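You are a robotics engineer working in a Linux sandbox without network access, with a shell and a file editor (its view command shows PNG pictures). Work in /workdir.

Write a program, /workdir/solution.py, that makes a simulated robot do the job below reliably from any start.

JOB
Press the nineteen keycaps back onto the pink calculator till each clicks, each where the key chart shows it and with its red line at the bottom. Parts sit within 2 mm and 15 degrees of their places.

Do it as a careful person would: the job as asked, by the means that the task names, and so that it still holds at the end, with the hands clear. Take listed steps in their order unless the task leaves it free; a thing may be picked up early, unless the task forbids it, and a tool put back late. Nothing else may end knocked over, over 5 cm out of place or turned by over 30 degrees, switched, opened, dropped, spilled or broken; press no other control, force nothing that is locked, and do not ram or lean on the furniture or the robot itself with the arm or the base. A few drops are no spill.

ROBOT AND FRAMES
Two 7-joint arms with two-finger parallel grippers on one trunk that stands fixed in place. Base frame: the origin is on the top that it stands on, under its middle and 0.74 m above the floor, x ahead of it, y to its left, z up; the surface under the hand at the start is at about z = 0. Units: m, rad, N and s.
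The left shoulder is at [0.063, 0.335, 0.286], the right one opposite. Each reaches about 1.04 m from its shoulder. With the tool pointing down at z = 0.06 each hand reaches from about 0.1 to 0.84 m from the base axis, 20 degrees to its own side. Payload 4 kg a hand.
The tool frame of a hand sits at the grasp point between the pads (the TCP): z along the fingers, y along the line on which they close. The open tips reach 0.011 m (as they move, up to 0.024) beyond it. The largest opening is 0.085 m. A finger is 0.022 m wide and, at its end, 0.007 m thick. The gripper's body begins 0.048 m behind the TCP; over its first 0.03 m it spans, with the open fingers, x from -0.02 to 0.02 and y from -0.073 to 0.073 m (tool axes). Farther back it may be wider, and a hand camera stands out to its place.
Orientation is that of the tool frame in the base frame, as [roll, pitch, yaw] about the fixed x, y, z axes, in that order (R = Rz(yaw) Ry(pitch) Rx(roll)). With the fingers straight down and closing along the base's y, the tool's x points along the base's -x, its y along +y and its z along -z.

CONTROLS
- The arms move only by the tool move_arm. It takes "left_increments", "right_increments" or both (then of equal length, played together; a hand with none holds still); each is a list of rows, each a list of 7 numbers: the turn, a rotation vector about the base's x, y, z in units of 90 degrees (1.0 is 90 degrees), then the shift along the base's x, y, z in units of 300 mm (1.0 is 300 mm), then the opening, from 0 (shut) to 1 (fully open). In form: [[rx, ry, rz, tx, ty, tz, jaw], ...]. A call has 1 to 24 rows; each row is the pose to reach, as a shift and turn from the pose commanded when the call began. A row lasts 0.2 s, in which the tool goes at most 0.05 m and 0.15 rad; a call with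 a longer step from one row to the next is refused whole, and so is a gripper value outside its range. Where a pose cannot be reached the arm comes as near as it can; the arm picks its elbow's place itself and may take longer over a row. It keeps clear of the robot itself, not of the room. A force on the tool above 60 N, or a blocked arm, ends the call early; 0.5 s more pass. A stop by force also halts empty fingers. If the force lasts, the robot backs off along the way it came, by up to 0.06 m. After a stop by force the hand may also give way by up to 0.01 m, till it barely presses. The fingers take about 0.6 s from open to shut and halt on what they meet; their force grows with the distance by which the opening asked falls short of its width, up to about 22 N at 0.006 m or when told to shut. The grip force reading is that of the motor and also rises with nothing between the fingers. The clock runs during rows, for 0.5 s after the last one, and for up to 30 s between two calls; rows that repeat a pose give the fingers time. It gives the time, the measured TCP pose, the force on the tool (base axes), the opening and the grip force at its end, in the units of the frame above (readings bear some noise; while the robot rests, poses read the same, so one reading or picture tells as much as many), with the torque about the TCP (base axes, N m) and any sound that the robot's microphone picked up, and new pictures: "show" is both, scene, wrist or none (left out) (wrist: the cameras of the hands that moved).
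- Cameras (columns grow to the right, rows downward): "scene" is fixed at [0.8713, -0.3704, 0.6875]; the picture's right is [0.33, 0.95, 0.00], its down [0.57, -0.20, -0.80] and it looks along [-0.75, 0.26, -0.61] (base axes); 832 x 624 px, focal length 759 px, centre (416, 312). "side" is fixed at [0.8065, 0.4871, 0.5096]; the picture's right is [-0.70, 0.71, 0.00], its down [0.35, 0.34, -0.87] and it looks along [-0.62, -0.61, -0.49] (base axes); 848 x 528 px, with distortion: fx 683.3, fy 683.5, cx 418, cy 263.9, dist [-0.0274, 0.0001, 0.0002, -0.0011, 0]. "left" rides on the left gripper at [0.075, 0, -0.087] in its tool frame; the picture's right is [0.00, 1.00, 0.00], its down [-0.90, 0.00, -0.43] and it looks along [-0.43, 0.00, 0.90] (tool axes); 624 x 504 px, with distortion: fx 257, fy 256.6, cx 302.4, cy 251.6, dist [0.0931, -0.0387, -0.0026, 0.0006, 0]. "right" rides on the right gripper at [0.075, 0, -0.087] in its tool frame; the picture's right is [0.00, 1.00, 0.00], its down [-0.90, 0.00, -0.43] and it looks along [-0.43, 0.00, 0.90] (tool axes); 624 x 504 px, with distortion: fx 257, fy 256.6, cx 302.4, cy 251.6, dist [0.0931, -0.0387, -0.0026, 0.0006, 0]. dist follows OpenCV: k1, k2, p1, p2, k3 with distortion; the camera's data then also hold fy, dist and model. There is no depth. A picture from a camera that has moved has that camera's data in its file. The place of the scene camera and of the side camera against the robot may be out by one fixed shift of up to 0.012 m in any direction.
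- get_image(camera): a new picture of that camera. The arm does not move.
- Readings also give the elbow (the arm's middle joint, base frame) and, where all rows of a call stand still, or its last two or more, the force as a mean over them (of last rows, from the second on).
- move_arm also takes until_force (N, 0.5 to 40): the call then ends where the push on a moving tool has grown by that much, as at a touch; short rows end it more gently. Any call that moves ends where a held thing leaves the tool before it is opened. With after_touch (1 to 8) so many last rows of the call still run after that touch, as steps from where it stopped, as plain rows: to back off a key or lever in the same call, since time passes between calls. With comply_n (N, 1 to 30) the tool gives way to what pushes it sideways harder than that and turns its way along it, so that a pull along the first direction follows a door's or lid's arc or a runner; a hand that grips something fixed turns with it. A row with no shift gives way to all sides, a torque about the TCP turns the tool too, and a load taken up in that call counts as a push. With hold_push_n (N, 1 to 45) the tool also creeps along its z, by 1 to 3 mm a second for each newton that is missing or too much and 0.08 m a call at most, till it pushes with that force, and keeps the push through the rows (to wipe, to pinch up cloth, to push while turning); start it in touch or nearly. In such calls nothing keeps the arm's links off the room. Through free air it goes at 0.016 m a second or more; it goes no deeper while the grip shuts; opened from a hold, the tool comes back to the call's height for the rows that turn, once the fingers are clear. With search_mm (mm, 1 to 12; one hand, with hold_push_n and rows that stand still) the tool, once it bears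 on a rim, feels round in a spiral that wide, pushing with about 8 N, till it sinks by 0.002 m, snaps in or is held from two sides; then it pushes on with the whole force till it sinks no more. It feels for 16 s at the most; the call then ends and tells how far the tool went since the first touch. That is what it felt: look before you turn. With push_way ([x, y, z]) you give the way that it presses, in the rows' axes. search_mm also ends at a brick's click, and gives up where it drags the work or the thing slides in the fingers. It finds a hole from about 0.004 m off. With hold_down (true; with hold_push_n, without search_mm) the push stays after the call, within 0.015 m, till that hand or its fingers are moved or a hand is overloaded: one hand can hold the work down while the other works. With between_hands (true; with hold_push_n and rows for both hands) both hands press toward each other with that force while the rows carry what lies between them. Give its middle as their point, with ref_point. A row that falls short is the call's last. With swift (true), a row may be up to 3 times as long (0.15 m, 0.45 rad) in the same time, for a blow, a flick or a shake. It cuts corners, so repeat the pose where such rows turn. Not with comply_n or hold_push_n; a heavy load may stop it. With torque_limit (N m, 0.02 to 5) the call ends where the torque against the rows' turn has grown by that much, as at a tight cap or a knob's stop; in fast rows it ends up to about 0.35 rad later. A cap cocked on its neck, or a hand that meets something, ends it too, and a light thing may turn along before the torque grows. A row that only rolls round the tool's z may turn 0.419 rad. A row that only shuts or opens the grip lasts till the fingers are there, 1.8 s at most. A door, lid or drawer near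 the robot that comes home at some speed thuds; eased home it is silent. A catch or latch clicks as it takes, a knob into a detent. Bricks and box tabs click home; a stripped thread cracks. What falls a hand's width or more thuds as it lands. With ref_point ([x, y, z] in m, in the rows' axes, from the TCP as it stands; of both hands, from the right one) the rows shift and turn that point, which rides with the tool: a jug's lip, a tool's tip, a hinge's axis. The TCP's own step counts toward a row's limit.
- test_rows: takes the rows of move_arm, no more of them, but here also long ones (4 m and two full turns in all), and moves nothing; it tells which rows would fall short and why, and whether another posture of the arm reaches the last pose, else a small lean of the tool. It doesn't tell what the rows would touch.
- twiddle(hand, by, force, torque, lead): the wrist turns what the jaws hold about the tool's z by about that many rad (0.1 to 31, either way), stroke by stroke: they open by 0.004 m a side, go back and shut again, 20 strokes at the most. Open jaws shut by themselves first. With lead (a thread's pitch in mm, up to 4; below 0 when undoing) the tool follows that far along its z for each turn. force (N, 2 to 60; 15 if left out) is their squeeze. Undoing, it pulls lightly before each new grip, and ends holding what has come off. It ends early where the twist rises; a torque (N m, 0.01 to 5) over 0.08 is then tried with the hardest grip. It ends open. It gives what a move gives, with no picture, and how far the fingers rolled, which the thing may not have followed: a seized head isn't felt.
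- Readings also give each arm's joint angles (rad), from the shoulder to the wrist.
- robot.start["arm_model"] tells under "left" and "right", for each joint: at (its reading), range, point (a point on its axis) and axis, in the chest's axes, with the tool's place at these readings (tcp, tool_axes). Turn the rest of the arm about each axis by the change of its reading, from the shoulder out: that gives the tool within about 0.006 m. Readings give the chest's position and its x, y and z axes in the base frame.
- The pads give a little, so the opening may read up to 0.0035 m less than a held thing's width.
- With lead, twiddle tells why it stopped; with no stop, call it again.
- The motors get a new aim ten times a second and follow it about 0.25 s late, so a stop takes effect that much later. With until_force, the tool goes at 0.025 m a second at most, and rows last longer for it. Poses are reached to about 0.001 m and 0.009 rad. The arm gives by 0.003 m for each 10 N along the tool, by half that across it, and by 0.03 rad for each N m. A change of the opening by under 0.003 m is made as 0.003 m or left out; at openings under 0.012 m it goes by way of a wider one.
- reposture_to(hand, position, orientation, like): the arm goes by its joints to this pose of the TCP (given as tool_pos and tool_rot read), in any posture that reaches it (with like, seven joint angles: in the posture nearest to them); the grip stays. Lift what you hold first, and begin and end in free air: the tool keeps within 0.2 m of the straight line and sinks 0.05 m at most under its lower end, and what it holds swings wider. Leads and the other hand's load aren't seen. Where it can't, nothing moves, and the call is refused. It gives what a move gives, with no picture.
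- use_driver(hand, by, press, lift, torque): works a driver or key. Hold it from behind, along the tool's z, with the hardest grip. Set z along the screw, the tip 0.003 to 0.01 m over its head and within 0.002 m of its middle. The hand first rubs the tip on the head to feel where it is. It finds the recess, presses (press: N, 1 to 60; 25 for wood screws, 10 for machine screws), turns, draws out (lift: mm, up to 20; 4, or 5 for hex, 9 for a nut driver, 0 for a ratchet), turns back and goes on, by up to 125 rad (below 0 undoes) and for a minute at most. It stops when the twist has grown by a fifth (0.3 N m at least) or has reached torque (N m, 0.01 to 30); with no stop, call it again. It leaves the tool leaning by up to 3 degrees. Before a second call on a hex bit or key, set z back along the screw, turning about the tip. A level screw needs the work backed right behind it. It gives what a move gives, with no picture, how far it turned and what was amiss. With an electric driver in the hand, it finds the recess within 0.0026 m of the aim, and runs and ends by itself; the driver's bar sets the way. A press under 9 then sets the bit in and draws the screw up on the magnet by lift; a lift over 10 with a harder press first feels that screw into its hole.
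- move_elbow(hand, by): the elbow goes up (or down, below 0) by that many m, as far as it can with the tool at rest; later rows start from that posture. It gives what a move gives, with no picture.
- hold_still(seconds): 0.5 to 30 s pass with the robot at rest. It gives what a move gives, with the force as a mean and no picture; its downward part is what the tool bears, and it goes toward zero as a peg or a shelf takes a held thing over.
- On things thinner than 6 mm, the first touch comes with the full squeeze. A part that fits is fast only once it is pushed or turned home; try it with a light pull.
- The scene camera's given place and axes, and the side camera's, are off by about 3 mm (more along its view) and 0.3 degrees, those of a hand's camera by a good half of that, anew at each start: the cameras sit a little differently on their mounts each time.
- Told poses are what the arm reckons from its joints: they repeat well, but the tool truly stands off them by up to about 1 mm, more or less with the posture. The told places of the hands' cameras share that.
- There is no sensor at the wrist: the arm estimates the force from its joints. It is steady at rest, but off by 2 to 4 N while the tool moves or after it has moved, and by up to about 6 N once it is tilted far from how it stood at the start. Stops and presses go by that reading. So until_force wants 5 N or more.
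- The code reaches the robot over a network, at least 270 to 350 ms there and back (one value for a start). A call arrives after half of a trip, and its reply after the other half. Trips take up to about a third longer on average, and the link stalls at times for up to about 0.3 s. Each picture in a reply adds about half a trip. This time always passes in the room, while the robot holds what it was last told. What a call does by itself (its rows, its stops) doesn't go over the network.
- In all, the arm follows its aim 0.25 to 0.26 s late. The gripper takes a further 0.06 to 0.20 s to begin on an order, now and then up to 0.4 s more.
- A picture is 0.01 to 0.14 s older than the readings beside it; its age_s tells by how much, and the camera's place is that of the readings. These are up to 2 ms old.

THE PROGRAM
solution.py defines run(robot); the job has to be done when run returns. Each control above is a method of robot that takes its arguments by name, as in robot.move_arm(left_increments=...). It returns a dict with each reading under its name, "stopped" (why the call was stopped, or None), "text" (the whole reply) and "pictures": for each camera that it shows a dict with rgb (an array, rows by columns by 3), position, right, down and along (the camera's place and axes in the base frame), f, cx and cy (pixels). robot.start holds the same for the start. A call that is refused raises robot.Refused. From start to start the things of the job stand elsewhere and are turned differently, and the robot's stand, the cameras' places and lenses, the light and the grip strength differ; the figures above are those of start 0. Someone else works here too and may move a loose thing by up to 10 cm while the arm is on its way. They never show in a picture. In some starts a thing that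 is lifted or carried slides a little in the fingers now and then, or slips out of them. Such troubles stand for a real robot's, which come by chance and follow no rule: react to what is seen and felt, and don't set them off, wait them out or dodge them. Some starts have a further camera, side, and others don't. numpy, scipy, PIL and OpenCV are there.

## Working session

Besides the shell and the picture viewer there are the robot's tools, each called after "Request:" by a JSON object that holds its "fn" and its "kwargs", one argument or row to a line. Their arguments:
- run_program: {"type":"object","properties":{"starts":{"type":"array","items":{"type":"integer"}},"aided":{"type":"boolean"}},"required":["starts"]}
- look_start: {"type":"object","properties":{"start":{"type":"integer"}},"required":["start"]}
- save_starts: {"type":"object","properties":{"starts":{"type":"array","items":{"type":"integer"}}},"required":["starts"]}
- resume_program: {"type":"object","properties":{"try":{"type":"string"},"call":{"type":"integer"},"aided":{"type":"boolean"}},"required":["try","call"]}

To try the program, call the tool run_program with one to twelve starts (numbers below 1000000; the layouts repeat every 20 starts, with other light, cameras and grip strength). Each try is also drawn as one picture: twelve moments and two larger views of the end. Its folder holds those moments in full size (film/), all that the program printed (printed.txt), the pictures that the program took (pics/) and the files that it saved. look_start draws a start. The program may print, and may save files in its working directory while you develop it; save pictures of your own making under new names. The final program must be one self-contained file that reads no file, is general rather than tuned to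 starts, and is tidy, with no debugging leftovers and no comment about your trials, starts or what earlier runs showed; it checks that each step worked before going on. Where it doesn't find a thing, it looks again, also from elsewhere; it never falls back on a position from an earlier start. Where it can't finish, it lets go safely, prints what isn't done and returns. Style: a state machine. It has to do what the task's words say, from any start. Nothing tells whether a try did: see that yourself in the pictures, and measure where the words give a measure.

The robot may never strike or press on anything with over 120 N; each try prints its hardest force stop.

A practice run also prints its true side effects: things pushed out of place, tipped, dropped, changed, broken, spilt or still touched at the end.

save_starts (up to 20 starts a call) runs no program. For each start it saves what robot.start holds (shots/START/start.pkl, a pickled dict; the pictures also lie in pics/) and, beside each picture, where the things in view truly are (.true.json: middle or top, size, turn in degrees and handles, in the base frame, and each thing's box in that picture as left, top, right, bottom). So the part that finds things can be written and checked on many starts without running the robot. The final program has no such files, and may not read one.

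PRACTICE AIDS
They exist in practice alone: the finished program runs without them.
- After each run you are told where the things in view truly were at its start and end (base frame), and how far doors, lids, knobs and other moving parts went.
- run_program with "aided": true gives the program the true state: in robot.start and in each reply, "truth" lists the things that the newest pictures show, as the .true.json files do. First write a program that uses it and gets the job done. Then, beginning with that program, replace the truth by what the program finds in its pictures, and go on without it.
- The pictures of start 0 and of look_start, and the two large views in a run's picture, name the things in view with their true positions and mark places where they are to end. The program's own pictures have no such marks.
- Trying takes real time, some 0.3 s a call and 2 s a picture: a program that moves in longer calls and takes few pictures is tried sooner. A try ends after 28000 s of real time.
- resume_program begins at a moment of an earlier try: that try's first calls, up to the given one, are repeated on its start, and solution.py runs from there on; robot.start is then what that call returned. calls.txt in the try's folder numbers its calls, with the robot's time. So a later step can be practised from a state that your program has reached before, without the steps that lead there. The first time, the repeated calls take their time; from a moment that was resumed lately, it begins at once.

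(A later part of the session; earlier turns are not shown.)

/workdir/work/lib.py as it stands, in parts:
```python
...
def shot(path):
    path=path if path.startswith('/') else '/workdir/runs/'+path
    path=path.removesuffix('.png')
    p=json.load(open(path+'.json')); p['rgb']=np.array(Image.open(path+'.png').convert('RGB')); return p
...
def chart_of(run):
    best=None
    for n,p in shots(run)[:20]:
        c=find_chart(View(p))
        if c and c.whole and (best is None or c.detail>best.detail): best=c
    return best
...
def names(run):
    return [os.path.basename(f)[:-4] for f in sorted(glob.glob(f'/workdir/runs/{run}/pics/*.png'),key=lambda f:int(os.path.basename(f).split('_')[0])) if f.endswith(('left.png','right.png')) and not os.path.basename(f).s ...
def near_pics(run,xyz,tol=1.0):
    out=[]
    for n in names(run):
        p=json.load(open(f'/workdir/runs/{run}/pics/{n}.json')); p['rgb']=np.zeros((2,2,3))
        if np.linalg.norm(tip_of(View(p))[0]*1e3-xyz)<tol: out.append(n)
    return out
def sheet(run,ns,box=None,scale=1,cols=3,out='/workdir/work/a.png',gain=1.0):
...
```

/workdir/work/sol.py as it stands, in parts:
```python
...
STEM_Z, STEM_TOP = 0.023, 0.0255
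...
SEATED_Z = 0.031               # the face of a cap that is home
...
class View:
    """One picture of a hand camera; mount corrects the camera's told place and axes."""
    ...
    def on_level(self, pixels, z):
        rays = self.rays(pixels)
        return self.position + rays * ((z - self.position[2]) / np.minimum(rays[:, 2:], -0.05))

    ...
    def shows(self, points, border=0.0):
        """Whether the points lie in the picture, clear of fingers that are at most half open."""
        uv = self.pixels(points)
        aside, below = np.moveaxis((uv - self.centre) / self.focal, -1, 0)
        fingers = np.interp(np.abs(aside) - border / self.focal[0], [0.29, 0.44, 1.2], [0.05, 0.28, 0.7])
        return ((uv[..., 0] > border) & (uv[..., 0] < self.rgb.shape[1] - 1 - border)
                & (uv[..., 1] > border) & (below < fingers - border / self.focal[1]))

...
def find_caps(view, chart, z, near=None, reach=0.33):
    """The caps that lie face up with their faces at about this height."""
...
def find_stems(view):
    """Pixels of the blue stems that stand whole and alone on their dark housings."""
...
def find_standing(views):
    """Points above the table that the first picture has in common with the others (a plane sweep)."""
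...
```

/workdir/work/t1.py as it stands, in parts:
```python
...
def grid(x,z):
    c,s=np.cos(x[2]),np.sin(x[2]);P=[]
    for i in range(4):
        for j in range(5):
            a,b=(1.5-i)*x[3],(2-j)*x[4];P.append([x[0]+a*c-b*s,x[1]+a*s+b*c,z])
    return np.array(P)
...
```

Request:
{"fn": "run_program", "kwargs": {
  "starts": [5,11,15,6]
}}

```text
start 5: the program crashed; ended at 1665 s after 904 calls; force stops 1, the hardest at 60 N; side effects: none; picture: runs/014_start5/film.png
truly, at the start (base frame, m): desk calculator middle [0.274, -0.133, 0.018], turned -91.0 degrees; keycap middle [0.217, -0.257, 0.006], turned -175.0 degrees; keycap middle [0.296, 0.006, 0.006], turned -143.0 degrees; keycap middle [0.214, 0.048, 0.006], turned -115.0 degrees; keycap middle [0.304, -0.248, 0.006], turned -85.0 degrees; keycap middle [0.222, 0.109, 0.006], turned -103.0 degrees; keycap middle [0.219, 0.005, 0.006], turned -168.0 degrees; keycap middle [0.338, 0.184, 0.006], turned -24.0 degrees; keycap middle [0.348, -0.252, 0.006], turned -55.0 degrees; keycap middle [0.344, 0.017, 0.006], turned -166.0 degrees; keycap middle [0.33, 0.106, 0.006], turned -79.0 degrees; keycap middle [0.269, 0.052, 0.006], turned -61.0 degrees; keycap middle [0.219, -0.32, 0.006], turned -28.0 degrees; keycap middle [0.213, 0.17, 0.006], turned 4.0 degrees; keycap middle [0.336, -0.405, 0.006], turned 99.0 degrees; keycap middle [0.258, -0.246, 0.006], turned 7.0 degrees
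truly, at the end (base frame, m): desk calculator middle [0.273, -0.133, 0.018], turned -91.0 degrees; keycap middle [0.343, 0.007, 0.01], turned -156.0 degrees; keycap middle [0.292, -0.134, 0.026], turned -91.0 degrees; keycap middle [0.291, -0.161, 0.026], turned -92.0 degrees; keycap middle [0.29, -0.188, 0.026], turned -91.0 degrees; keycap middle [0.266, -0.079, 0.026], turned -91.0 degrees; keycap middle [0.285, -0.042, 0.006], turned 40.0 degrees; keycap middle [0.265, -0.133, 0.026], turned -92.0 degrees; keycap middle [0.264, -0.16, 0.026], turned -93.0 degrees; keycap middle [0.263, -0.187, 0.026], turned -90.0 degrees; keycap middle [0.28, -0.023, 0.01], turned 157.0 degrees; keycap middle [0.238, -0.105, 0.026], turned -91.0 degrees; keycap middle [0.238, -0.132, 0.026], turned -90.0 degrees; keycap middle [0.237, -0.159, 0.026], turned -93.0 degrees; keycap middle [0.236, -0.186, 0.026], turned -94.0 degrees; keycap middle [0.212, -0.078, 0.026], turned -92.0 degrees
Traceback (most recent call last):
  File "solution.py", line 1605, in run
    _run(Counted())
    ~~~~^^^^^^^^^^^
  File "solution.py", line 1625, in _run
    Exp(robot).run()
    ~~~~~~~~~~~~~~^^
  File "solution.py", line 1172, in run
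    state = state()
  File "solution.py", line 1519, in examine
    for view in self.look_round(place, 0.075):
                ~~~~~~~~~~~~~~~^^^^^^^^^^^^^^
  File "solution.py", line 1224, in look_round
    while len(yaws) < 3 and (view := self.look_at(target, height, [self.arm] if yaws else arms, yaws)):
                                     ~~~~~~~~~~~~^^^^^^^^^^^^^^^^^^^^^^^^^^^^^^^^^^^^^^^^^^^^^^^^^^^^
  File "solution.py", line 1217, in look_at
    if self.travel(arm, pose):
       ~~~~~~~~~~~^^^^^^^^^^^
  File "solution.py", line 1205, in travel
    return arm.play(poses, look=True)
           ~~~~~~~~^^^^^^^^^^^^^^^^^^
  File "solution.py", line 815, in play
    self.reply = self.robot.move_arm(**self.rows(part), **options)
                 ~~~~~~~~~~~~~~~~~~~^^^^^^^^^^^^^^^^^^^^^^^^^^^^^^
  File "solution.py", line 1598, in call
    r = getattr(robot, name)(**kw)
Refused: row 1 steps farther than a row can; nothing moved

start 11: the program crashed; ended at 3354 s after 1596 calls; force stops 0; side effects: rose quartz tipped; rose quartz was pushed out of place; paper slip was pushed out of place; picture: runs/014_start11/film.png
truly, at the start (base frame, m): desk calculator middle [0.23, 0.03, 0.018], turned -90.0 degrees; keycap middle [0.167, -0.089, 0.006], turned -94.0 degrees; keycap middle [0.237, 0.142, 0.006], turned -28.0 degrees; keycap middle [0.18, 0.202, 0.006], turned -93.0 degrees; keycap middle [0.289, -0.083, 0.006], turned 165.0 degrees; keycap middle [0.167, 0.275, 0.006], turned -124.0 degrees; keycap middle [0.161, 0.149, 0.006], turned -95.0 degrees; keycap middle [0.224, 0.367, 0.006], turned 153.0 degrees; keycap middle [0.158, -0.169, 0.006], turned -67.0 degrees; keycap middle [0.296, 0.134, 0.006], turned 161.0 degrees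; keycap middle [0.32, 0.219, 0.006], turned -106.0 degrees; keycap middle [0.247, 0.2, 0.006], turned -71.0 degrees; keycap middle [0.191, -0.221, 0.006], turned 179.0 degrees; keycap middle [0.241, 0.274, 0.006], turned -100.0 degrees; keycap middle [0.298, -0.187, 0.006], turned 134.0 degrees; keycap middle [0.206, -0.082, 0.006], turned -84.0 degrees
truly, at the end (base frame, m): desk calculator middle [0.229, 0.03, 0.018], turned -90.0 degrees; keycap middle [0.248, 0.057, 0.026], turned -91.0 degrees; keycap middle [0.248, 0.03, 0.026], turned -91.0 degrees; keycap middle [0.248, 0.003, 0.026], turned -89.0 degrees; keycap middle [0.248, -0.024, 0.026], turned -90.0 degrees; keycap middle [0.221, 0.084, 0.026], turned -91.0 degrees; keycap middle [0.221, 0.057, 0.026], turned -90.0 degrees; keycap middle [0.221, 0.03, 0.026], turned -90.0 degrees; keycap middle [0.221, 0.003, 0.026], turned -91.0 degrees; keycap middle [0.221, -0.024, 0.026], turned -90.0 degrees; keycap middle [0.194, 0.084, 0.026], turned -88.0 degrees; keycap middle [0.194, 0.057, 0.026], turned -92.0 degrees; keycap middle [0.194, 0.03, 0.026], turned -90.0 degrees; keycap middle [0.194, 0.003, 0.026], turned -92.0 degrees; keycap middle [0.194, -0.024, 0.026], turned -89.0 degrees; keycap middle [0.167, 0.084, 0.026], turned -91.0 degrees
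Traceback (most recent call last):
  File "solution.py", line 1605, in run
    _run(Counted())
    ~~~~^^^^^^^^^^^
  File "solution.py", line 1625, in _run
    Exp(robot).run()
    ~~~~~~~~~~~~~~^^
  File "solution.py", line 1172, in run
    state = state()
  File "solution.py", line 1519, in examine
    for view in self.look_round(place, 0.075):
                ~~~~~~~~~~~~~~~^^^^^^^^^^^^^^
  File "solution.py", line 1224, in look_round
    while len(yaws) < 3 and (view := self.look_at(target, height, [self.arm] if yaws else arms, yaws)):
                                     ~~~~~~~~~~~~^^^^^^^^^^^^^^^^^^^^^^^^^^^^^^^^^^^^^^^^^^^^^^^^^^^^
  File "solution.py", line 1217, in look_at
    if self.travel(arm, pose):
       ~~~~~~~~~~~^^^^^^^^^^^
  File "solution.py", line 1205, in travel
    return arm.play(poses, look=True)
           ~~~~~~~~^^^^^^^^^^^^^^^^^^
  File "solution.py", line 815, in play
    self.reply = self.robot.move_arm(**self.rows(part), **options)
                 ~~~~~~~~~~~~~~~~~~~^^^^^^^^^^^^^^^^^^^^^^^^^^^^^^
  File "solution.py", line 1598, in call
    r = getattr(robot, name)(**kw)
Refused: row 1 steps farther than a row can; nothing moved

start 15: the program crashed; ended at 2105 s after 1183 calls; force stops 1, the hardest at 66 N; side effects: rose quartz tipped; rose quartz was pushed out of place; picture: runs/014_start15/film.png
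truly, at the start (base frame, m): desk calculator middle [0.28, -0.02, 0.018], turned -90.0 degrees; keycap middle [0.206, -0.127, 0.006], turned -96.0 degrees; keycap middle [0.278, 0.1, 0.006], turned -122.0 degrees; keycap middle [0.213, 0.153, 0.006], turned -87.0 degrees; keycap middle [0.323, -0.126, 0.006], turned -143.0 degrees; keycap middle [0.232, 0.239, 0.006], turned -142.0 degrees; keycap middle [0.23, 0.092, 0.006], turned -100.0 degrees; keycap middle [0.256, 0.348, 0.006], turned -111.0 degrees; keycap middle [0.206, -0.188, 0.006], turned -30.0 degrees; keycap middle [0.341, 0.105, 0.006], turned -58.0 degrees; keycap middle [0.374, 0.171, 0.006], turned -59.0 degrees; keycap middle [0.289, 0.167, 0.006], turned -94.0 degrees; keycap middle [0.362, -0.291, 0.006], turned -28.0 degrees; keycap middle [0.228, 0.196, 0.006], turned 77.0 degrees; keycap middle [0.358, -0.239, 0.006], turned -71.0 degrees; keycap middle [0.277, -0.139, 0.006], turned -106.0 degrees
truly, at the end (base frame, m): desk calculator middle [0.279, -0.017, 0.018], turned -91.0 degrees; keycap middle [0.291, 0.014, 0.026], turned -96.0 degrees; keycap middle [0.298, -0.018, 0.026], turned -91.0 degrees; keycap middle [0.297, -0.045, 0.026], turned -91.0 degrees; keycap middle [0.297, -0.072, 0.026], turned -92.0 degrees; keycap middle [0.272, 0.037, 0.026], turned -91.0 degrees; keycap middle [0.228, 0.091, 0.006], turned -101.0 degrees; keycap middle [0.271, -0.017, 0.026], turned -91.0 degrees; keycap middle [0.27, -0.044, 0.026], turned -93.0 degrees; keycap middle [0.27, -0.071, 0.026], turned -91.0 degrees; keycap middle [0.245, 0.037, 0.026], turned -90.0 degrees; keycap middle [0.245, 0.01, 0.026], turned -91.0 degrees; keycap middle [0.244, -0.017, 0.026], turned -90.0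 degrees; keycap middle [0.243, -0.044, 0.026], turned -91.0 degrees; keycap middle [0.243, -0.071, 0.026], turned -97.0 degrees; keycap middle [0.218, 0.038, 0.026], turned -91.0 degrees
Traceback (most recent call last):
  File "solution.py", line 1605, in run
    _run(Counted())
    ~~~~^^^^^^^^^^^
  File "solution.py", line 1625, in _run
    Exp(robot).run()
    ~~~~~~~~~~~~~~^^
  File "solution.py", line 1172, in run
    state = state()
  File "solution.py", line 1519, in examine
    for view in self.look_round(place, 0.075):
                ~~~~~~~~~~~~~~~^^^^^^^^^^^^^^
  File "solution.py", line 1224, in look_round
    while len(yaws) < 3 and (view := self.look_at(target, height, [self.arm] if yaws else arms, yaws)):
                                     ~~~~~~~~~~~~^^^^^^^^^^^^^^^^^^^^^^^^^^^^^^^^^^^^^^^^^^^^^^^^^^^^
  File "solution.py", line 1217, in look_at
    if self.travel(arm, pose):
       ~~~~~~~~~~~^^^^^^^^^^^
  File "solution.py", line 1205, in travel
    return arm.play(poses, look=True)
           ~~~~~~~~^^^^^^^^^^^^^^^^^^
  File "solution.py", line 815, in play
    self.reply = self.robot.move_arm(**self.rows(part), **options)
                 ~~~~~~~~~~~~~~~~~~~^^^^^^^^^^^^^^^^^^^^^^^^^^^^^^
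  File "solution.py", line 1598, in call
    r = getattr(robot, name)(**kw)
Refused: row 1 steps farther than a row can; nothing moved

start 6: the program ran to its end; ended at 5530 s after 3174 calls; force stops 4, the hardest at 79 N; side effects: rose quartz tipped; rose quartz was pushed out of place; shred bag was pushed out of place; picture: runs/014_start6/film.png
truly, at the start (base frame, m): desk calculator middle [0.28, -0.02, 0.018], turned -90.0 degrees; keycap middle [0.226, -0.151, 0.006], turned -87.0 degrees; keycap middle [0.295, 0.088, 0.006], turned 137.0 degrees; keycap middle [0.239, 0.142, 0.006], turned -91.0 degrees; keycap middle [0.331, -0.145, 0.006], turned 91.0 degrees; keycap middle [0.212, 0.215, 0.006], turned 151.0 degrees; keycap middle [0.208, 0.094, 0.006], turned -109.0 degrees; keycap middle [0.29, 0.305, 0.006], turned -92.0 degrees; keycap middle [0.224, -0.194, 0.006], turned -70.0 degrees; keycap middle [0.368, 0.125, 0.006], turned -83.0 degrees; keycap middle [0.349, 0.197, 0.006], turned -126.0 degrees; keycap middle [0.278, 0.133, 0.006], turned -106.0 degrees; keycap middle [0.212, -0.263, 0.006], turned 36.0 degrees; keycap middle [0.296, 0.236, 0.006], turned -77.0 degrees; keycap middle [0.379, -0.243, 0.006], turned 165.0 degrees; keycap middle [0.289, -0.139, 0.006], turned -114.0 degrees
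truly, at the end (base frame, m): desk calculator middle [0.287, -0.017, 0.018], turned -88.0 degrees; keycap middle [0.226, -0.149, 0.006], turned -86.0 degrees; keycap middle [0.298, 0.086, 0.006], turned 140.0 degrees; keycap middle [0.307, -0.044, 0.026], turned -84.0 degrees; keycap middle [0.31, -0.101, 0.006], turned -86.0 degrees; keycap middle [0.239, 0.142, 0.006], turned 153.0 degrees; keycap middle [0.21, 0.093, 0.006], turned -109.0 degrees; keycap middle [0.296, 0.183, 0.006], turned -91.0 degrees; keycap middle [0.28, -0.045, 0.026], turned -91.0 degrees; keycap middle [0.281, -0.072, 0.026], turned -88.0 degrees; keycap middle [0.351, 0.197, 0.006], turned -129.0 degrees; keycap middle [0.28, 0.133, 0.006], turned -108.0 degrees; keycap middle [0.213, -0.263, 0.006], turned 35.0 degrees; keycap middle [0.253, -0.046, 0.026], turned -84.0 degrees; keycap middle [0.254, -0.073, 0.026], turned -84.0 degrees; keycap middle [0.223, 0.034, 0.026], turned -87.0 degrees
Not done: row 1 key 2, row 1 key 3, row 1 key 5, row 2 key 1, row 2 key 2, row 2 key 3, row 3 key 1, row 3 key 2, row 3 key 3
```

```bash
cd /workdir && python3 work/odd.py 014_start5 70 | cut -c1-160
```

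```text
== 014_start5 156
 107.7 r held 4 0.83 [-0.2 -0.7] 0.4 | #23 [ 290.8 -187.7 48.3] tw4.04 op20.0 key 4 D 18 1
 132.7 r carry>LETGO | #27 [ 300.4 -128.3 50.4] tw4.26 ln-0.30 op30.4 key 2 D 17 2
 132.7 r LETGO>dropped | #27 [ 300.4 -128.3 50.4] tw4.26 ln-0.30 op30.4 key 2 D 17 2
 133.7 r dropped>examine | #27 [ 300.6 -128.2 75.4] tw4.26 ln-0.30 op30.4 key 2 D 17 2
 148.0 r strays 3 [([309.0, -105.0, 26.0], [-0.31, -0.02, 0.95], 1.18)] | #30 [ 245.1 -128.6 74.9] tw2.30 op30.4 key 2 D 17 2
 148.0 r examine>choose | #30 [ 245.1 -128.6 74.9] tw2.30 op30.4 key 2 D 17 2
 148.0 r choose>examine | #30 [ 245.1 -128.6 74.9] tw2.30 op30.4 key 2 D 17 2
 163.4 r strays 3 [([309.0, -105.0, 26.0], [-0.36, -0.04, 0.93], 1.15)] | #33 [ 251.9 -188.1 75.5] tw4.06 op30.4 key 2 D 17 2
 163.4 r examine>choose | #33 [ 251.9 -188.1 75.5] tw4.06 op30.4 key 2 D 17 2
 163.4 r choose>rescue | #33 [ 251.9 -188.1 75.5] tw4.06 op30.4 key None R 17 2
 175.0 r rescue>set_down | #34 [ 325.2 -104.8 66.1] tw5.57 ln0.50 op18.4 key None R 17 2
 177.4 r set_down>dropped | #35 [310.5 -60.2 66.5] tw4.60 ln0.50 op0.0 key None R 17 2 stopped in row 7 (right hand): the held thing left the tool; the commande
 178.7 r dropped>examine | #35 [310.7 -60.3 75.6] tw4.60 ln0.50 op0.0 key None R 17 2
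 189.7 r strays 3 [] | #38 [283.2 -12.4 74.5] tw1.13 op30.0 key None R 18 2
 189.7 r examine>choose | #38 [283.2 -12.4 74.5] tw1.13 op30.0 key None R 18 2
 189.7 r choose>examine | #38 [283.2 -12.4 74.5] tw1.13 op30.0 key None R 18 2
 202.8 r strays 3 [] | #41 [ 305.1 -147.3 74.7] tw5.37 op30.0 key None R 18 2
 202.8 r examine>choose | #41 [ 305.1 -147.3 74.7] tw5.37 op30.0 key None R 18 2
 291.0 r carry>LETGO | #55 [316.5 -42.5 50.2] tw4.12 ln0.30 op30.4 key 9 D 14 5
 291.0 r LETGO>dropped | #55 [316.5 -42.5 50.2] tw4.12 ln0.30 op30.4 key 9 D 14 5
 292.0 r dropped>examine | #55 [316.3 -42.3 75.4] tw4.12 ln0.30 op30.4 key 9 D 14 5
 305.9 r strays 3 [([320.0, -53.0, 10.0], [0.18, -0.98, 0.04], 0.54)] | #58 [263.9 -56.5 74.9] tw2.47 op30.4 key 9 D 14 5
 305.9 r examine>choose | #58 [263.9 -56.5 74.9] tw2.47 op30.4 key 9 D 14 5
 305.9 r choose>examine | #58 [263.9 -56.5 74.9] tw2.47 op30.4 key 9 D 14 5
 321.6 r strays 3 [] | #61 [ 265.8 -185.7 75.1] tw4.34 op30.4 key 9 D 14 5
 321.6 r examine>choose | #61 [ 265.8 -185.7 75.1] tw4.34 op30.4 key 9 D 14 5
 321.6 r choose>rescue | #61 [ 265.8 -185.7 75.1] tw4.34 op30.4 key None R 14 5
 338.3 r rescue>set_down | #62 [319.6 -33.9 66.4] tw0.71 ln0.25 op20.4 key None R 14 5
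 0.0 - test row 17: the arm would meet the robot's body; short by 0.005 m and 0.0 rad; another posture of the arm reaches |
 338.3 r barred right [0.261 0.003 0.066] 2.11 0.9 | #62 [319.6 -33.9 66.4] tw0.71 ln0.25 op20.4 key None R 14 5
 413.1 r carry>dropped | #74 [260.2 -9.3 48.1] tw3.34 op0.0 key 13 D 12 7 stopped in row 7 (right hand): the held thing left the tool; the commanded pose is now
 414.3 r dropped>examine | #74 [260.9 -9.1 75.7] tw3.34 op0.0 key 13 D 12 7
 427.8 r strays 3 [] | #77 [207.3 5. 75. ] tw1.72 op30.0 key 13 D 13 7
 427.8 r examine>choose | #77 [207.3 5. 75. ] tw1.72 op30.0 key 13 D 13 7
 427.8 r choose>examine | #77 [207.3 5. 75. ] tw1.72 op30.0 key 13 D 13 7
 440.8 r strays 3 [] | #80 [ 304.5 -146.8 75.4] tw5.37 op30.0 key 13 D 13 7
 440.8 r examine>choose | #80 [ 304.5 -146.8 75.4] tw5.37 op30.0 key 13 D 13 7
 480.3 r carry>LETGO | #86 [320.4 140.2 50.7] tw3.64 ln-0.30 op30.4 key 7 D 11 8
 480.3 r LETGO>dropped | #86 [320.4 140.2 50.7] tw3.64 ln-0.30 op30.4 key 7 D 11 8
 481.4 r dropped>examine | #86 [320.3 140.1 75.1] tw3.64 ln-0.30 op30.4 key 7 D 11 8
 494.8 r strays 3 [([306.0, 102.0, 10.0], [-0.03, -1.0, 0.07], 0.53)] | #89 [265.4 140.4 75.2] tw1.98 op30.4 key 7 D 11 8
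 494.8 r examine>choose | #89 [265.4 140.4 75.2] tw1.98 op30.4 key 7 D 11 8
 494.8 r choose>rescue | #89 [265.4 140.4 75.2] tw1.98 op30.4 key None R 11 8
 505.0 r rescue>set_down | #90 [306.4 101.9 66.3] tw2.08 op11.2 key None R 11 8
 515.1 r choose>examine | #92 [266.8 49.3 48. ] tw2.06 op16.0 key None R 11 8
 525.9 r strays 3 [([274.0, 49.0, 11.0], [0.02, -1.0, 0.03], 0.76)] | #95 [321.7 49.9 74.9] tw5.30 op30.0 key None R 11 8
 525.9 r examine>choose | #95 [321.7 49.9 74.9] tw5.30 op30.0 key None R 11 8
 525.9 r choose>rescue | #95 [321.7 49.9 74.9] tw5.30 op30.0 key None R 11 8
 538.9 r rescue>set_down | #96 [274.9 18.2 66.1] tw3.68 ln0.50 op20.0 key None R 11 8
 547.2 r set_down>dropped | #97 [262. 48.5 20.6] tw5.72 ln-0.50 op0.0 key None R 11 8 stopped in row 2 (right hand): the held thing left the tool; the commanded
 548.4 r dropped>examine | #97 [262.1 48.3 75.2] tw5.72 ln-0.50 op0.0 key None R 11 8
 559.2 r strays 3 [] | #100 [214.3 20.4 74.4] tw2.50 op30.0 key None R 12 8
 559.2 r examine>choose | #100 [214.3 20.4 74.4] tw2.50 op30.0 key None R 12 8
 674.5 l carry>LETGO | #118 [ 210.6 -150.5 49.7] tw3.89 ln0.60 op30.4 key 17 D 8 11
 674.5 l LETGO>dropped | #118 [ 210.6 -150.5 49.7] tw3.89 ln0.60 op30.4 key 17 D 8 11
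 675.5 l dropped>examine | #118 [ 210.6 -150.4 75.4] tw3.89 ln0.60 op30.4 key 17 D 8 11
 689.7 l strays 3 [([215.0, -150.0, 23.0], [0.21, 0.57, 0.79], 1.09)] | #121 [ 238.6 -103.2 75.2] tw2.24 op30.4 key 17 D 8 11
 689.7 l examine>choose | #121 [ 238.6 -103.2 75.2] tw2.24 op30.4 key 17 D 8 11
 689.7 l choose>examine | #121 [ 238.6 -103.2 75.2] tw2.24 op30.4 key 17 D 8 11
 705.2 l strays 3 [([213.0, -150.0, 20.0], [0.22, 0.56, 0.8], 1.05)] | #124 [ 197.6 -119.2 74.8] tw4.17 op30.4 key 17 D 8 11
 705.2 l examine>choose | #124 [ 197.6 -119.2 74.8] tw4.17 op30.4 key 17 D 8 11
 720.4 l carry>LETGO | #126 [ 292.6 -111.2 50. ] tw4.24 ln0.30 op30.4 key 1 D 7 11
 720.4 l LETGO>dropped | #126 [ 292.6 -111.2 50. ] tw4.24 ln0.30 op30.4 key 1 D 7 11
 721.5 l dropped>examine | #126 [ 293. -111.5 75. ] tw4.23 ln0.30 op30.4 key 1 D 7 11
 731.9 l strays 3 [([303.0, -94.0, 22.0], [-0.02, -0.15, 0.99], 0.73)] | #129 [ 347.8 -111. 74.9] tw1.01 op30.4 key 1 D 7 11
 731.9 l examine>choose | #129 [ 347.8 -111. 74.9] tw1.01 op30.4 key 1 D 7 11
 731.9 l choose>examine | #129 [ 347.8 -111. 74.9] tw1.01 op30.4 key 1 D 7 11
 743.8 l strays 3 [([214.0, -150.0, 21.0], [0.2, 0.56, 0.8], 1.04), ([305.0, -93.0, 22.0], [-0.44, 0.79, -0.43], 0.74)] | #132 [ 195.6 -133.3 75.2] tw4.44 op30.
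 743.8 l examine>choose | #132 [ 195.6 -133.3 75.2] tw4.44 op30.4 key 1 D 7 11
 758.7 l carry>LETGO | #134 [270.3 -35. 49.9] tw4.72 ln-0.30 op30.4 key 10 S 6 11
```

```bash
cd /workdir && for s in 5 11 15; do echo == $s; tail -4 runs/014_start$s/debug.txt | cut -c1-220; tail -3 runs/014_start$s/calls.txt | cut -c1-200; done; grep -h "force" runs/014_start*/debug.txt | cut -c1-230
```

```text
== 5
1645.7 l examine | #270 [309.3 522.3  75. ] tw4.57 q7 -0.64 ln0.01 op30.4  2 15   
1662.6 l strays 3 [] | #276 [258.8 613.4  70.5] tw1.09 q7 2.01 ln-0.06 op30.4  2 15   
1662.6 l choose | #276 [258.8 613.4  70.5] tw1.09 q7 2.01 ln-0.06 op30.4  2 15   
1662.6 l examine | #276 [258.8 613.4  70.5] tw1.09 q7 2.01 ln-0.06 op30.4  2 15   
901 1661.3 s test_rows
902 1662.6 s move_arm
903 1664.7 s test_rows
== 11
3340.1 r choose | #549 [ 378.4 -291.6  125.6] tw3.03 q7 -0.18 ln-0.00 op30.0  1 19   
3340.1 r search | #549 [ 378.4 -291.6  125.6] tw3.03 q7 -0.18 ln-0.00 op30.0  1 19   
3346.2 r choose | #550 [ 292.2 -336.1  120.9] tw3.17 q7 0.04 ln-0.00 op30.0  1 19   
3346.2 r examine | #550 [ 292.2 -336.1  120.9] tw3.17 q7 0.04 ln-0.00 op30.0  1 19   
1593 3348.7 s test_rows
1594 3351.8 s move_arm
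1595 3353.0 s test_rows
== 15
2084.0 l examine | #354 [215.7 480.5 119.5] tw5.51 q7 -2.23 ln0.00 op29.7  2 16   
2095.9 l strays 3 [] | #357 [302.4 674.1  74.7] tw2.18 q7 0.82 ln0.00 op29.7  2 16   
2095.9 l choose | #357 [302.4 674.1  74.7] tw2.18 q7 0.82 ln0.00 op29.7  2 16   
2095.9 l examine | #357 [302.4 674.1  74.7] tw2.18 q7 0.82 ln0.00 op29.7  2 16   
1180 2100.6 s test_rows
1181 2104.0 s move_arm
1182 2104.6 s test_rows
```

View /workdir/runs/014_start6/film.png

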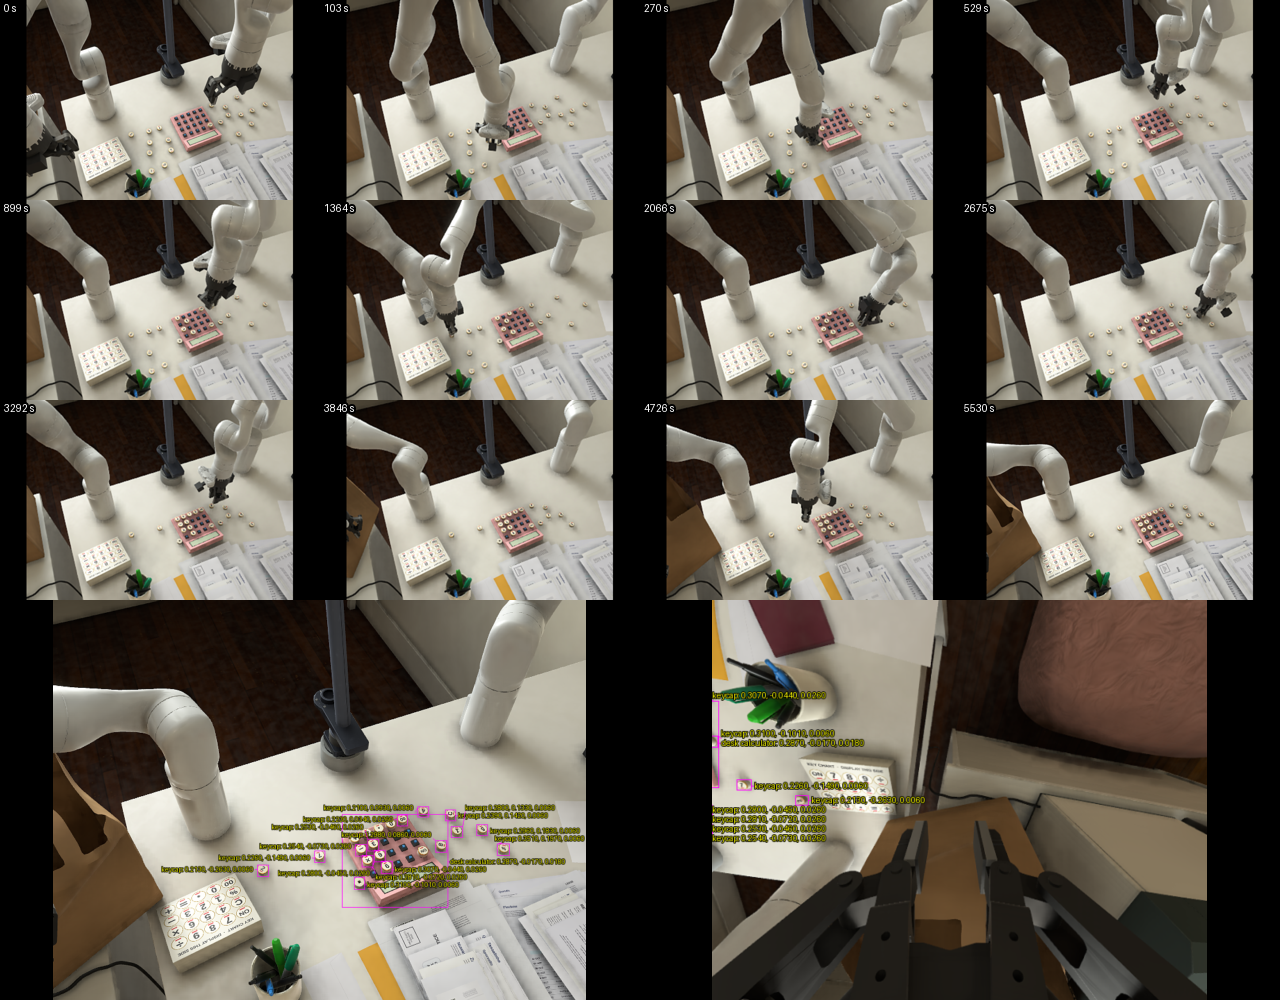

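```bash
cd /workdir && python3 work/odd.py 014_start6 400 | grep -v "examine>choose\|choose>examine\|LETGO>\|dropped>exam" | cut -c1-140 | head -90
```

```text
== 014_start6 1288
 102.9 r carry>LETGO | #20 [ 319.5 -132.7 50.2] tw1.96 op29.5 key 4 D 17 2
 117.9 r strays 3 [([315.0, -106.0, 7.0], [-0.0, 0.12, -0.99], 0.83)] | #23 [ 305.8 -186.3 75.2] tw3.91 op29.5 key 4 D 17 2
 135.3 r strays 3 [] | #26 [187.1 -74.4 74.9] tw1.76 op29.5 key 4 D 17 2
 151.3 r carry>LETGO | #28 [298.9 187.7 49.5] tw1.74 op30.1 key 19 D 16 2
 163.0 r strays 3 [([298.0, 172.0, 6.0], [0.03, 0.01, -1.0], 0.82)] | #31 [353. 173.2 74.4] tw4.98 op30.1 key 19 D 16 2
 163.0 r choose>rescue | #31 [353. 173.2 74.4] tw4.98 op30.1 key None R 16 2
 178.2 r rescue>set_down | #32 [329. 180.5 66.5] tw2.31 ln-0.50 op19.6 key None R 16 2
 205.2 r strays 3 [([368.0, 125.0, 10.0], [1.0, -0.03, 0.02], 0.78)] | #37 [369.9 69.3 74.5] tw3.79 op29.5 key None R 16 2
 205.2 r choose>rescue | #37 [369.9 69.3 74.5] tw3.79 op29.5 key None R 16 2
 218.0 r rescue>set_down | #38 [367.6 124.9 66.5] tw2.16 op19.6 key None R 16 2
 276.9 r line_up>find_keyboard | #46 [219. 34. 47.6] tw4.24 op20.0 key 15 D 15 3
 282.7 r find_keyboard>carry | #48 [304.9 -64.8 100. ] tw4.40 op20.0 key 15 D 15 3
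 286.9 r line_up>find_keyboard | #49 [218.3 34.4 48. ] tw4.24 op20.0 key 15 D 15 3
 292.6 r find_keyboard>carry | #51 [304.8 -65.3 99.6] tw4.40 op20.0 key 15 D 15 3
 296.8 r line_up>find_keyboard | #52 [218.4 33.8 47.9] tw4.24 op20.0 key 15 D 15 3
 302.6 r find_keyboard>carry | #54 [305.5 -64.8 100. ] tw4.40 op20.0 key 15 D 15 3
 306.7 r line_up>find_keyboard | #55 [218.7 34.4 47.5] tw4.24 op20.0 key 15 D 15 3
 312.6 r find_keyboard>carry | #57 [304.4 -64.5 99.5] tw4.41 op20.0 key 15 D 15 3
 312.6 r carry>set_down | #57 [304.4 -64.5 99.5] tw4.41 op20.0 key 15 D 15 3
 351.4 r choose>rescue | #63 [218.4 33.5 47.9] tw2.21 op0.0 key None R 15 4
 367.8 r rescue>choose | #64 [ 326. -143.6 66.2] tw4.35 ln0.70 op30.1 key None R 15 4
 379.6 r strays 3 [([309.0, -100.0, 6.0], [-0.02, 0.01, -1.0], 0.73)] | #67 [233.5 -70.4 74.5] tw0.84 op30.1 key None R 15 4
 435.7 r carry>LETGO | #74 [250.4 -37.7 49.5] tw5.81 ln-0.30 op29.5 key 13 D 13 5
 448.8 r strays 2 [([235.0, -30.0, 26.0], [-0.94, -0.33, 0.06], 0.95)] | #76 [198.2 -23.4 75.2] tw1.72 op29.5 key 13 D 13 5
 448.8 r choose>rescue | #76 [198.2 -23.4 75.2] tw1.72 op29.5 key None R 13 5
 466.3 r rescue>set_down | #77 [235.6 -30.4 66.1] tw5.50 op18.7 key None R 13 5
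 0.0 - test row 8: joint 6, 7 at its end (1 is at the shoulder); short by 0.027 m and 0.297 rad; another posture of the ar |
 494.7 r barred right [ 0.248 -0.044 0.048] 5.66 0.0020000025365413737 | #80 [297.1 235.3 48.6] tw2.75 op20.0 key 13 D 13 5
 494.7 r carry>set_down | #80 [297.1 235.3 48.6] tw2.75 op20.0 key 13 D 13 5
 550.6 l line_up>find_keyboard | #87 [246.8 -42.5 47.6] tw2.01 op20.0 key 13 D 13 5
 557.5 l find_keyboard>carry | #89 [333.5 3.5 100.3] tw1.15 op20.0 key 13 D 13 5
 562.1 l line_up>find_keyboard | #90 [250.1 -43.9 48. ] tw2.00 op20.0 key 13 D 13 5
 569.1 l find_keyboard>carry | #92 [334. 3.4 99.9] tw1.14 op20.0 key 13 D 13 5
 573.6 l line_up>find_keyboard | #93 [249.8 -42.8 47.9] tw2.00 op20.0 key 13 D 13 5
 580.7 l find_keyboard>carry | #95 [333.7 4. 100.1] tw1.15 op20.0 key 13 D 13 5
 580.7 l carry>set_down | #95 [333.7 4. 100.1] tw1.15 op20.0 key 13 D 13 5
 606.7 l line_up>find_keyboard | #99 [248.5 -42.6 48.2] tw1.91 op20.0 key 13 D 13 5
 613.6 l find_keyboard>carry | #101 [333.3 4. 100.4] tw1.15 op20.0 key 13 D 13 5
 617.7 l line_up>find_keyboard | #102 [250.6 -42.6 48.6] tw1.91 op20.0 key 13 D 13 5
 624.8 l find_keyboard>carry | #104 [248.6 40. 99.9] tw3.10 op20.0 key 13 D 13 5
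 630.2 l line_up>find_keyboard | #105 [250.2 -42.2 48.1] tw1.91 op20.0 key 13 D 13 5
 637.0 l find_keyboard>carry | #107 [333.4 4.5 99.6] tw1.15 op20.0 key 13 D 13 5
 641.1 l line_up>find_keyboard | #108 [249.8 -42.2 48.3] tw1.91 op20.0 key 13 D 13 5
 647.9 l find_keyboard>carry | #110 [333.7 4.2 99.9] tw1.15 op20.0 key 13 D 13 5
 647.9 l carry>set_down | #110 [333.7 4.2 99.9] tw1.15 op20.0 key 13 D 13 5
 702.0 l line_up>find_keyboard | #119 [219.9 -15.5 48. ] tw1.46 op19.6 key 17 D 12 6
 707.9 l find_keyboard>carry | #121 [333.4 4.7 99.8] tw1.15 op19.6 key 17 D 12 6
 712.0 l line_up>find_keyboard | #122 [220.7 -17. 48.4] tw1.46 op19.6 key 17 D 12 6
 718.0 l find_keyboard>carry | #124 [333.1 4.3 100.4] tw1.15 op19.6 key 17 D 12 6
 722.1 l line_up>find_keyboard | #125 [220.8 -17.2 48.2] tw1.45 op19.6 key 17 D 12 6
 728.4 l find_keyboard>carry | #127 [331.5 -6.9 100.4] tw0.90 op19.6 key 17 D 12 6
 732.5 l line_up>find_keyboard | #128 [220.8 -16.9 47.8] tw1.46 op19.6 key 17 D 12 6
 738.4 l find_keyboard>carry | #130 [331.2 5.8 100.5] tw1.15 op19.6 key 17 D 12 6
 738.4 l carry>set_down | #130 [331.2 5.8 100.5] tw1.15 op19.6 key 17 D 12 6
 763.6 l line_up>find_keyboard | #134 [220.2 -16.1 48.3] tw1.41 op19.6 key 17 D 12 6
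 769.3 l find_keyboard>carry | #136 [332.4 4.5 100. ] tw1.15 op19.6 key 17 D 12 6
 773.4 l line_up>find_keyboard | #137 [220. -16.7 48. ] tw1.41 op19.6 key 17 D 12 6
 779.2 l find_keyboard>carry | #139 [333.4 5.3 100.2] tw1.14 op19.6 key 17 D 12 6
 783.2 l line_up>find_keyboard | #140 [219.9 -16.6 47.9] tw1.41 op19.6 key 17 D 12 6
 789.3 l find_keyboard>carry | #142 [333.8 5. 100.2] tw1.15 op19.6 key 17 D 12 6
 793.3 l line_up>find_keyboard | #143 [220.5 -17.3 48.1] tw1.41 op19.6 key 17 D 12 6
 799.3 l find_keyboard>carry | #145 [331.3 5.8 99.8] tw1.15 op19.6 key 17 D 12 6
 799.3 l carry>set_down | #145 [331.3 5.8 99.8] tw1.15 op19.6 key 17 D 12 6
 824.7 l line_up>find_keyboard | #149 [220.1 -16.1 48.6] tw1.39 op19.6 key 17 D 12 6
 830.5 l find_keyboard>carry | #151 [333.6 4.3 99.4] tw1.15 op19.6 key 17 D 12 6
 834.4 l line_up>find_keyboard | #152 [220.6 -17. 48.1] tw1.40 op19.6 key 17 D 12 6
 840.2 l find_keyboard>carry | #154 [329.7 6.5 99.5] tw1.15 op19.6 key 17 D 12 6
 844.4 l line_up>find_keyboard | #155 [220.3 -17. 48.1] tw1.40 op19.6 key 17 D 12 6
 850.2 l find_keyboard>carry | #157 [333.1 4.4 99.5] tw1.15 op19.6 key 17 D 12 6
 854.2 l line_up>find_keyboard | #158 [220.6 -17.1 47.9] tw1.40 op19.6 key 17 D 12 6
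 860.0 l find_keyboard>carry | #160 [332.7 4.3 99.8] tw1.15 op19.6 key 17 D 12 6
 860.0 l carry>set_down | #160 [332.7 4.3 99.8] tw1.15 op19.6 key 17 D 12 6
 885.7 l line_up>find_keyboard | #164 [220.3 -16.2 48.7] tw1.15 op20.0 key 17 D 12 6
 891.3 l find_keyboard>carry | #166 [330.5 5.7 99.8] tw1.15 op20.0 key 17 D 12 6
 895.4 l line_up>find_keyboard | #167 [221.2 -16.3 47.9] tw1.13 op20.0 key 17 D 12 6
 901.2 l find_keyboard>carry | #169 [331.6 5.6 99.7] tw1.15 op20.0 key 17 D 12 6
 905.3 l line_up>find_keyboard | #170 [220.9 -15.7 48.1] tw1.13 op20.0 key 17 D 12 6
 911.1 l find_keyboard>carry | #172 [331.1 -7.5 100.3] tw0.91 op20.0 key 17 D 12 6
 915.6 l line_up>find_keyboard | #173 [220.4 -16.8 48.2] tw1.13 op20.0 key 17 D 12 6
 921.2 l find_keyboard>carry | #175 [330.5 6.1 100.1] tw1.15 op20.0 key 17 D 12 6
 921.2 l carry>set_down | #175 [330.5 6.1 100.1] tw1.15 op20.0 key 17 D 12 6
 952.4 l miss 0.9 | #181 [221. -16.6 26.6] tw1.94 op20.0 key 17 D 12 6
 974.1 l pick>set_down | #183 [ 224.6 -149.5 48.5] tw2.29 op19.6 key 1 R 11 7
 996.9 l pick>set_down | #186 [ 225.6 -146.9 48.2] tw2.29 op19.6 key 1 R 11 7
1019.7 l pick>set_down | #189 [ 225.6 -147.6 48.3] tw2.03 op20.0 key 1 R 11 7
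1042.7 l pick>set_down | #192 [ 224.9 -147.6 48.4] tw2.03 op20.0 key 1 R 11 7
1066.0 l pick>set_down | #195 [ 225.4 -147.1 48.2] tw2.56 op20.0 key 1 R 11 7
1088.3 l pick>set_down | #198 [ 228.6 -137.2 47.9] tw2.54 ln0.25 op20.0 key 1 R 11 7
1111.0 l pick>set_down | #201 [ 225.8 -146.8 48.2] tw2.29 op19.6 key 1 R 11 7
```

```bash
cd /workdir/work && cat > t31.py <<'E'
from lib import *
run='014_start6'
sheet(run,[46,87,119,183,63,186],cols=3,scale=0.75)
chart=chart_of(run)
ns=names(run)
for i in (46,87,119):
    v=View(shot(f'{run}/pics/{ns[i-1]}'))
    px=find_stems(v); st=v.on_level(px,STEM_Z)
    caps=[c for c in find_caps(v,chart,SEATED_Z,reach=0.22) if v.shows(c.place)]
    print(i,(st[:,:2]*1e3).round().astype(int).tolist(),[(c.key,round(c.fit,2),(c.place[:2]*1e3).round().tolist()) for c in caps])
E
python3 t31.py
```

```text
Traceback (most recent call last):
  File "/workdir/work/t31.py", line 8, in <module>
    px=find_stems(v); st=v.on_level(px,STEM_Z)
                         ~~~~~~~~~~^^^^^^^^^^^
  File "/workdir/work/sol.py", line 108, in on_level
    rays = self.rays(pixels)
  File "/workdir/work/sol.py", line 104, in rays
    flat = cv2.undistortPointsIter(flat, np.eye(3), self.dist, None, None, (3, 20, 1e-8))
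cv2.error: OpenCV(4.12.0) /io/opencv/modules/calib3d/src/undistort.dispatch.cpp:347: error: (-215:Assertion failed) CV_IS_MAT(_src) && CV_IS_MAT(_dst) && (_src->rows == 1 || _src->cols == 1) && (_dst->rows == 1 || _dst->cols == 1) && _src->cols + _src->rows - 1 == _dst->rows + _dst->cols - 1 && (CV_MAT_TYPE(_src->type) == CV_32FC2 || CV_MAT_TYPE(_src->type) == CV_64FC2) && (CV_MAT_TYPE(_dst->type) == CV_32FC2 || CV_MAT_TYPE(_dst->type) == CV_64FC2) in function 'cvUndistortPointsInternal'
```

View /workdir/work/a.png

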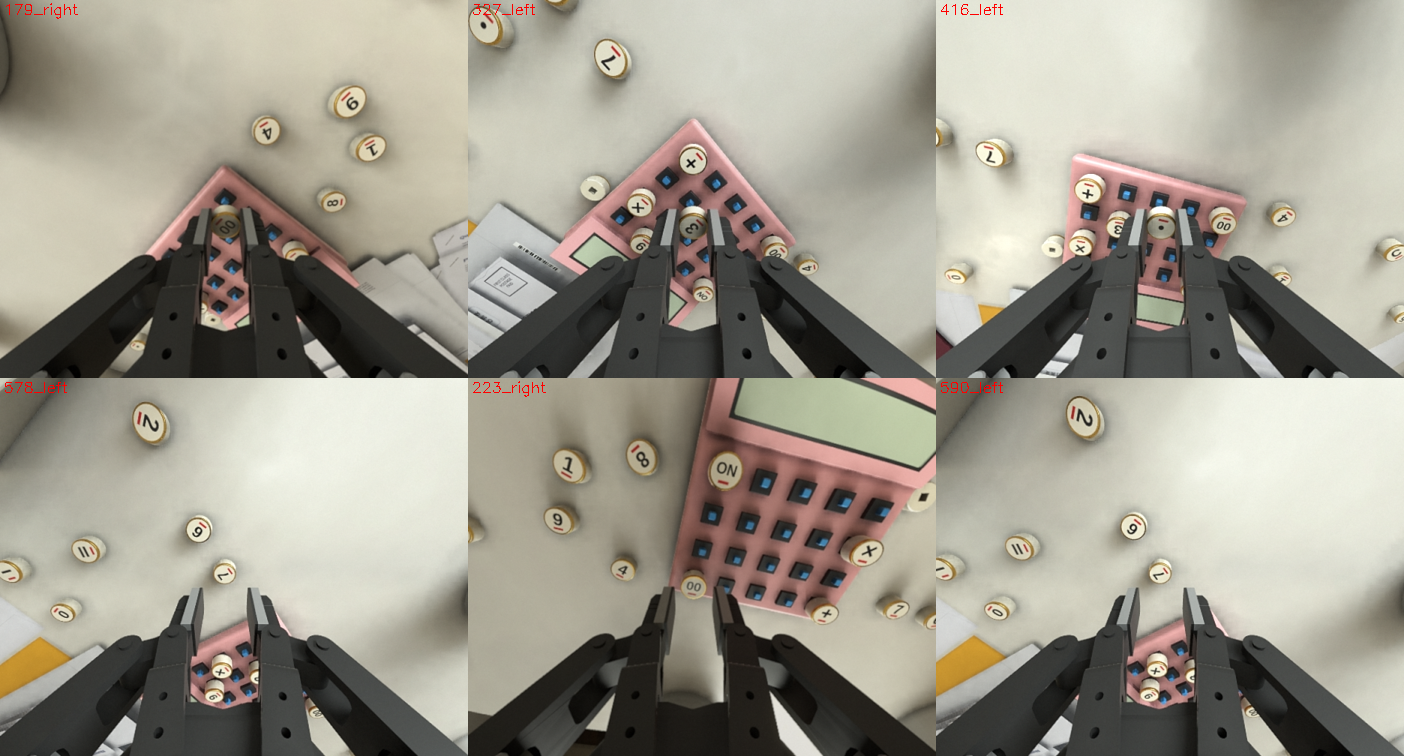

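```bash
cd /workdir/work && cat > t32.py <<'E'
from lib import *
import matplotlib; matplotlib.use('Agg'); import matplotlib.pyplot as plt
runs=sys.argv[1:]
fig,axs=plt.subplots(len(runs),1,figsize=(13,4.6*len(runs)),squeeze=False)
for run,ax in zip(runs,axs[:,0]):
    ns=names(run); P=[]
    for k in range(3):
        V=[View(shot(f'{run}/pics/{n}')) for n in ns[3*k:3*k+3]]
        P.append(find_standing(V))
    P=np.vstack(P); P=P[np.argsort(P[:,2])]
    s=ax.scatter(-P[:,1],P[:,0],c=P[:,2],s=5,cmap='jet',vmin=0.02,vmax=0.16); ax.set_aspect('equal'); ax.set_title(run); ax.set_xlim(-0.8,0.8); ax.set_ylim(0,0.56); ax.grid(); plt.colorbar(s)
plt.tight_layout(); plt.savefig('a.png')
E
python3 t32.py 014_start6 014_start11
```

```text
Traceback (most recent call last):
  File "/workdir/work/t32.py", line 2, in <module>
    import matplotlib; matplotlib.use('Agg'); import matplotlib.pyplot as plt
    ^^^^^^^^^^^^^^^^^
ModuleNotFoundError: No module named 'matplotlib'
```

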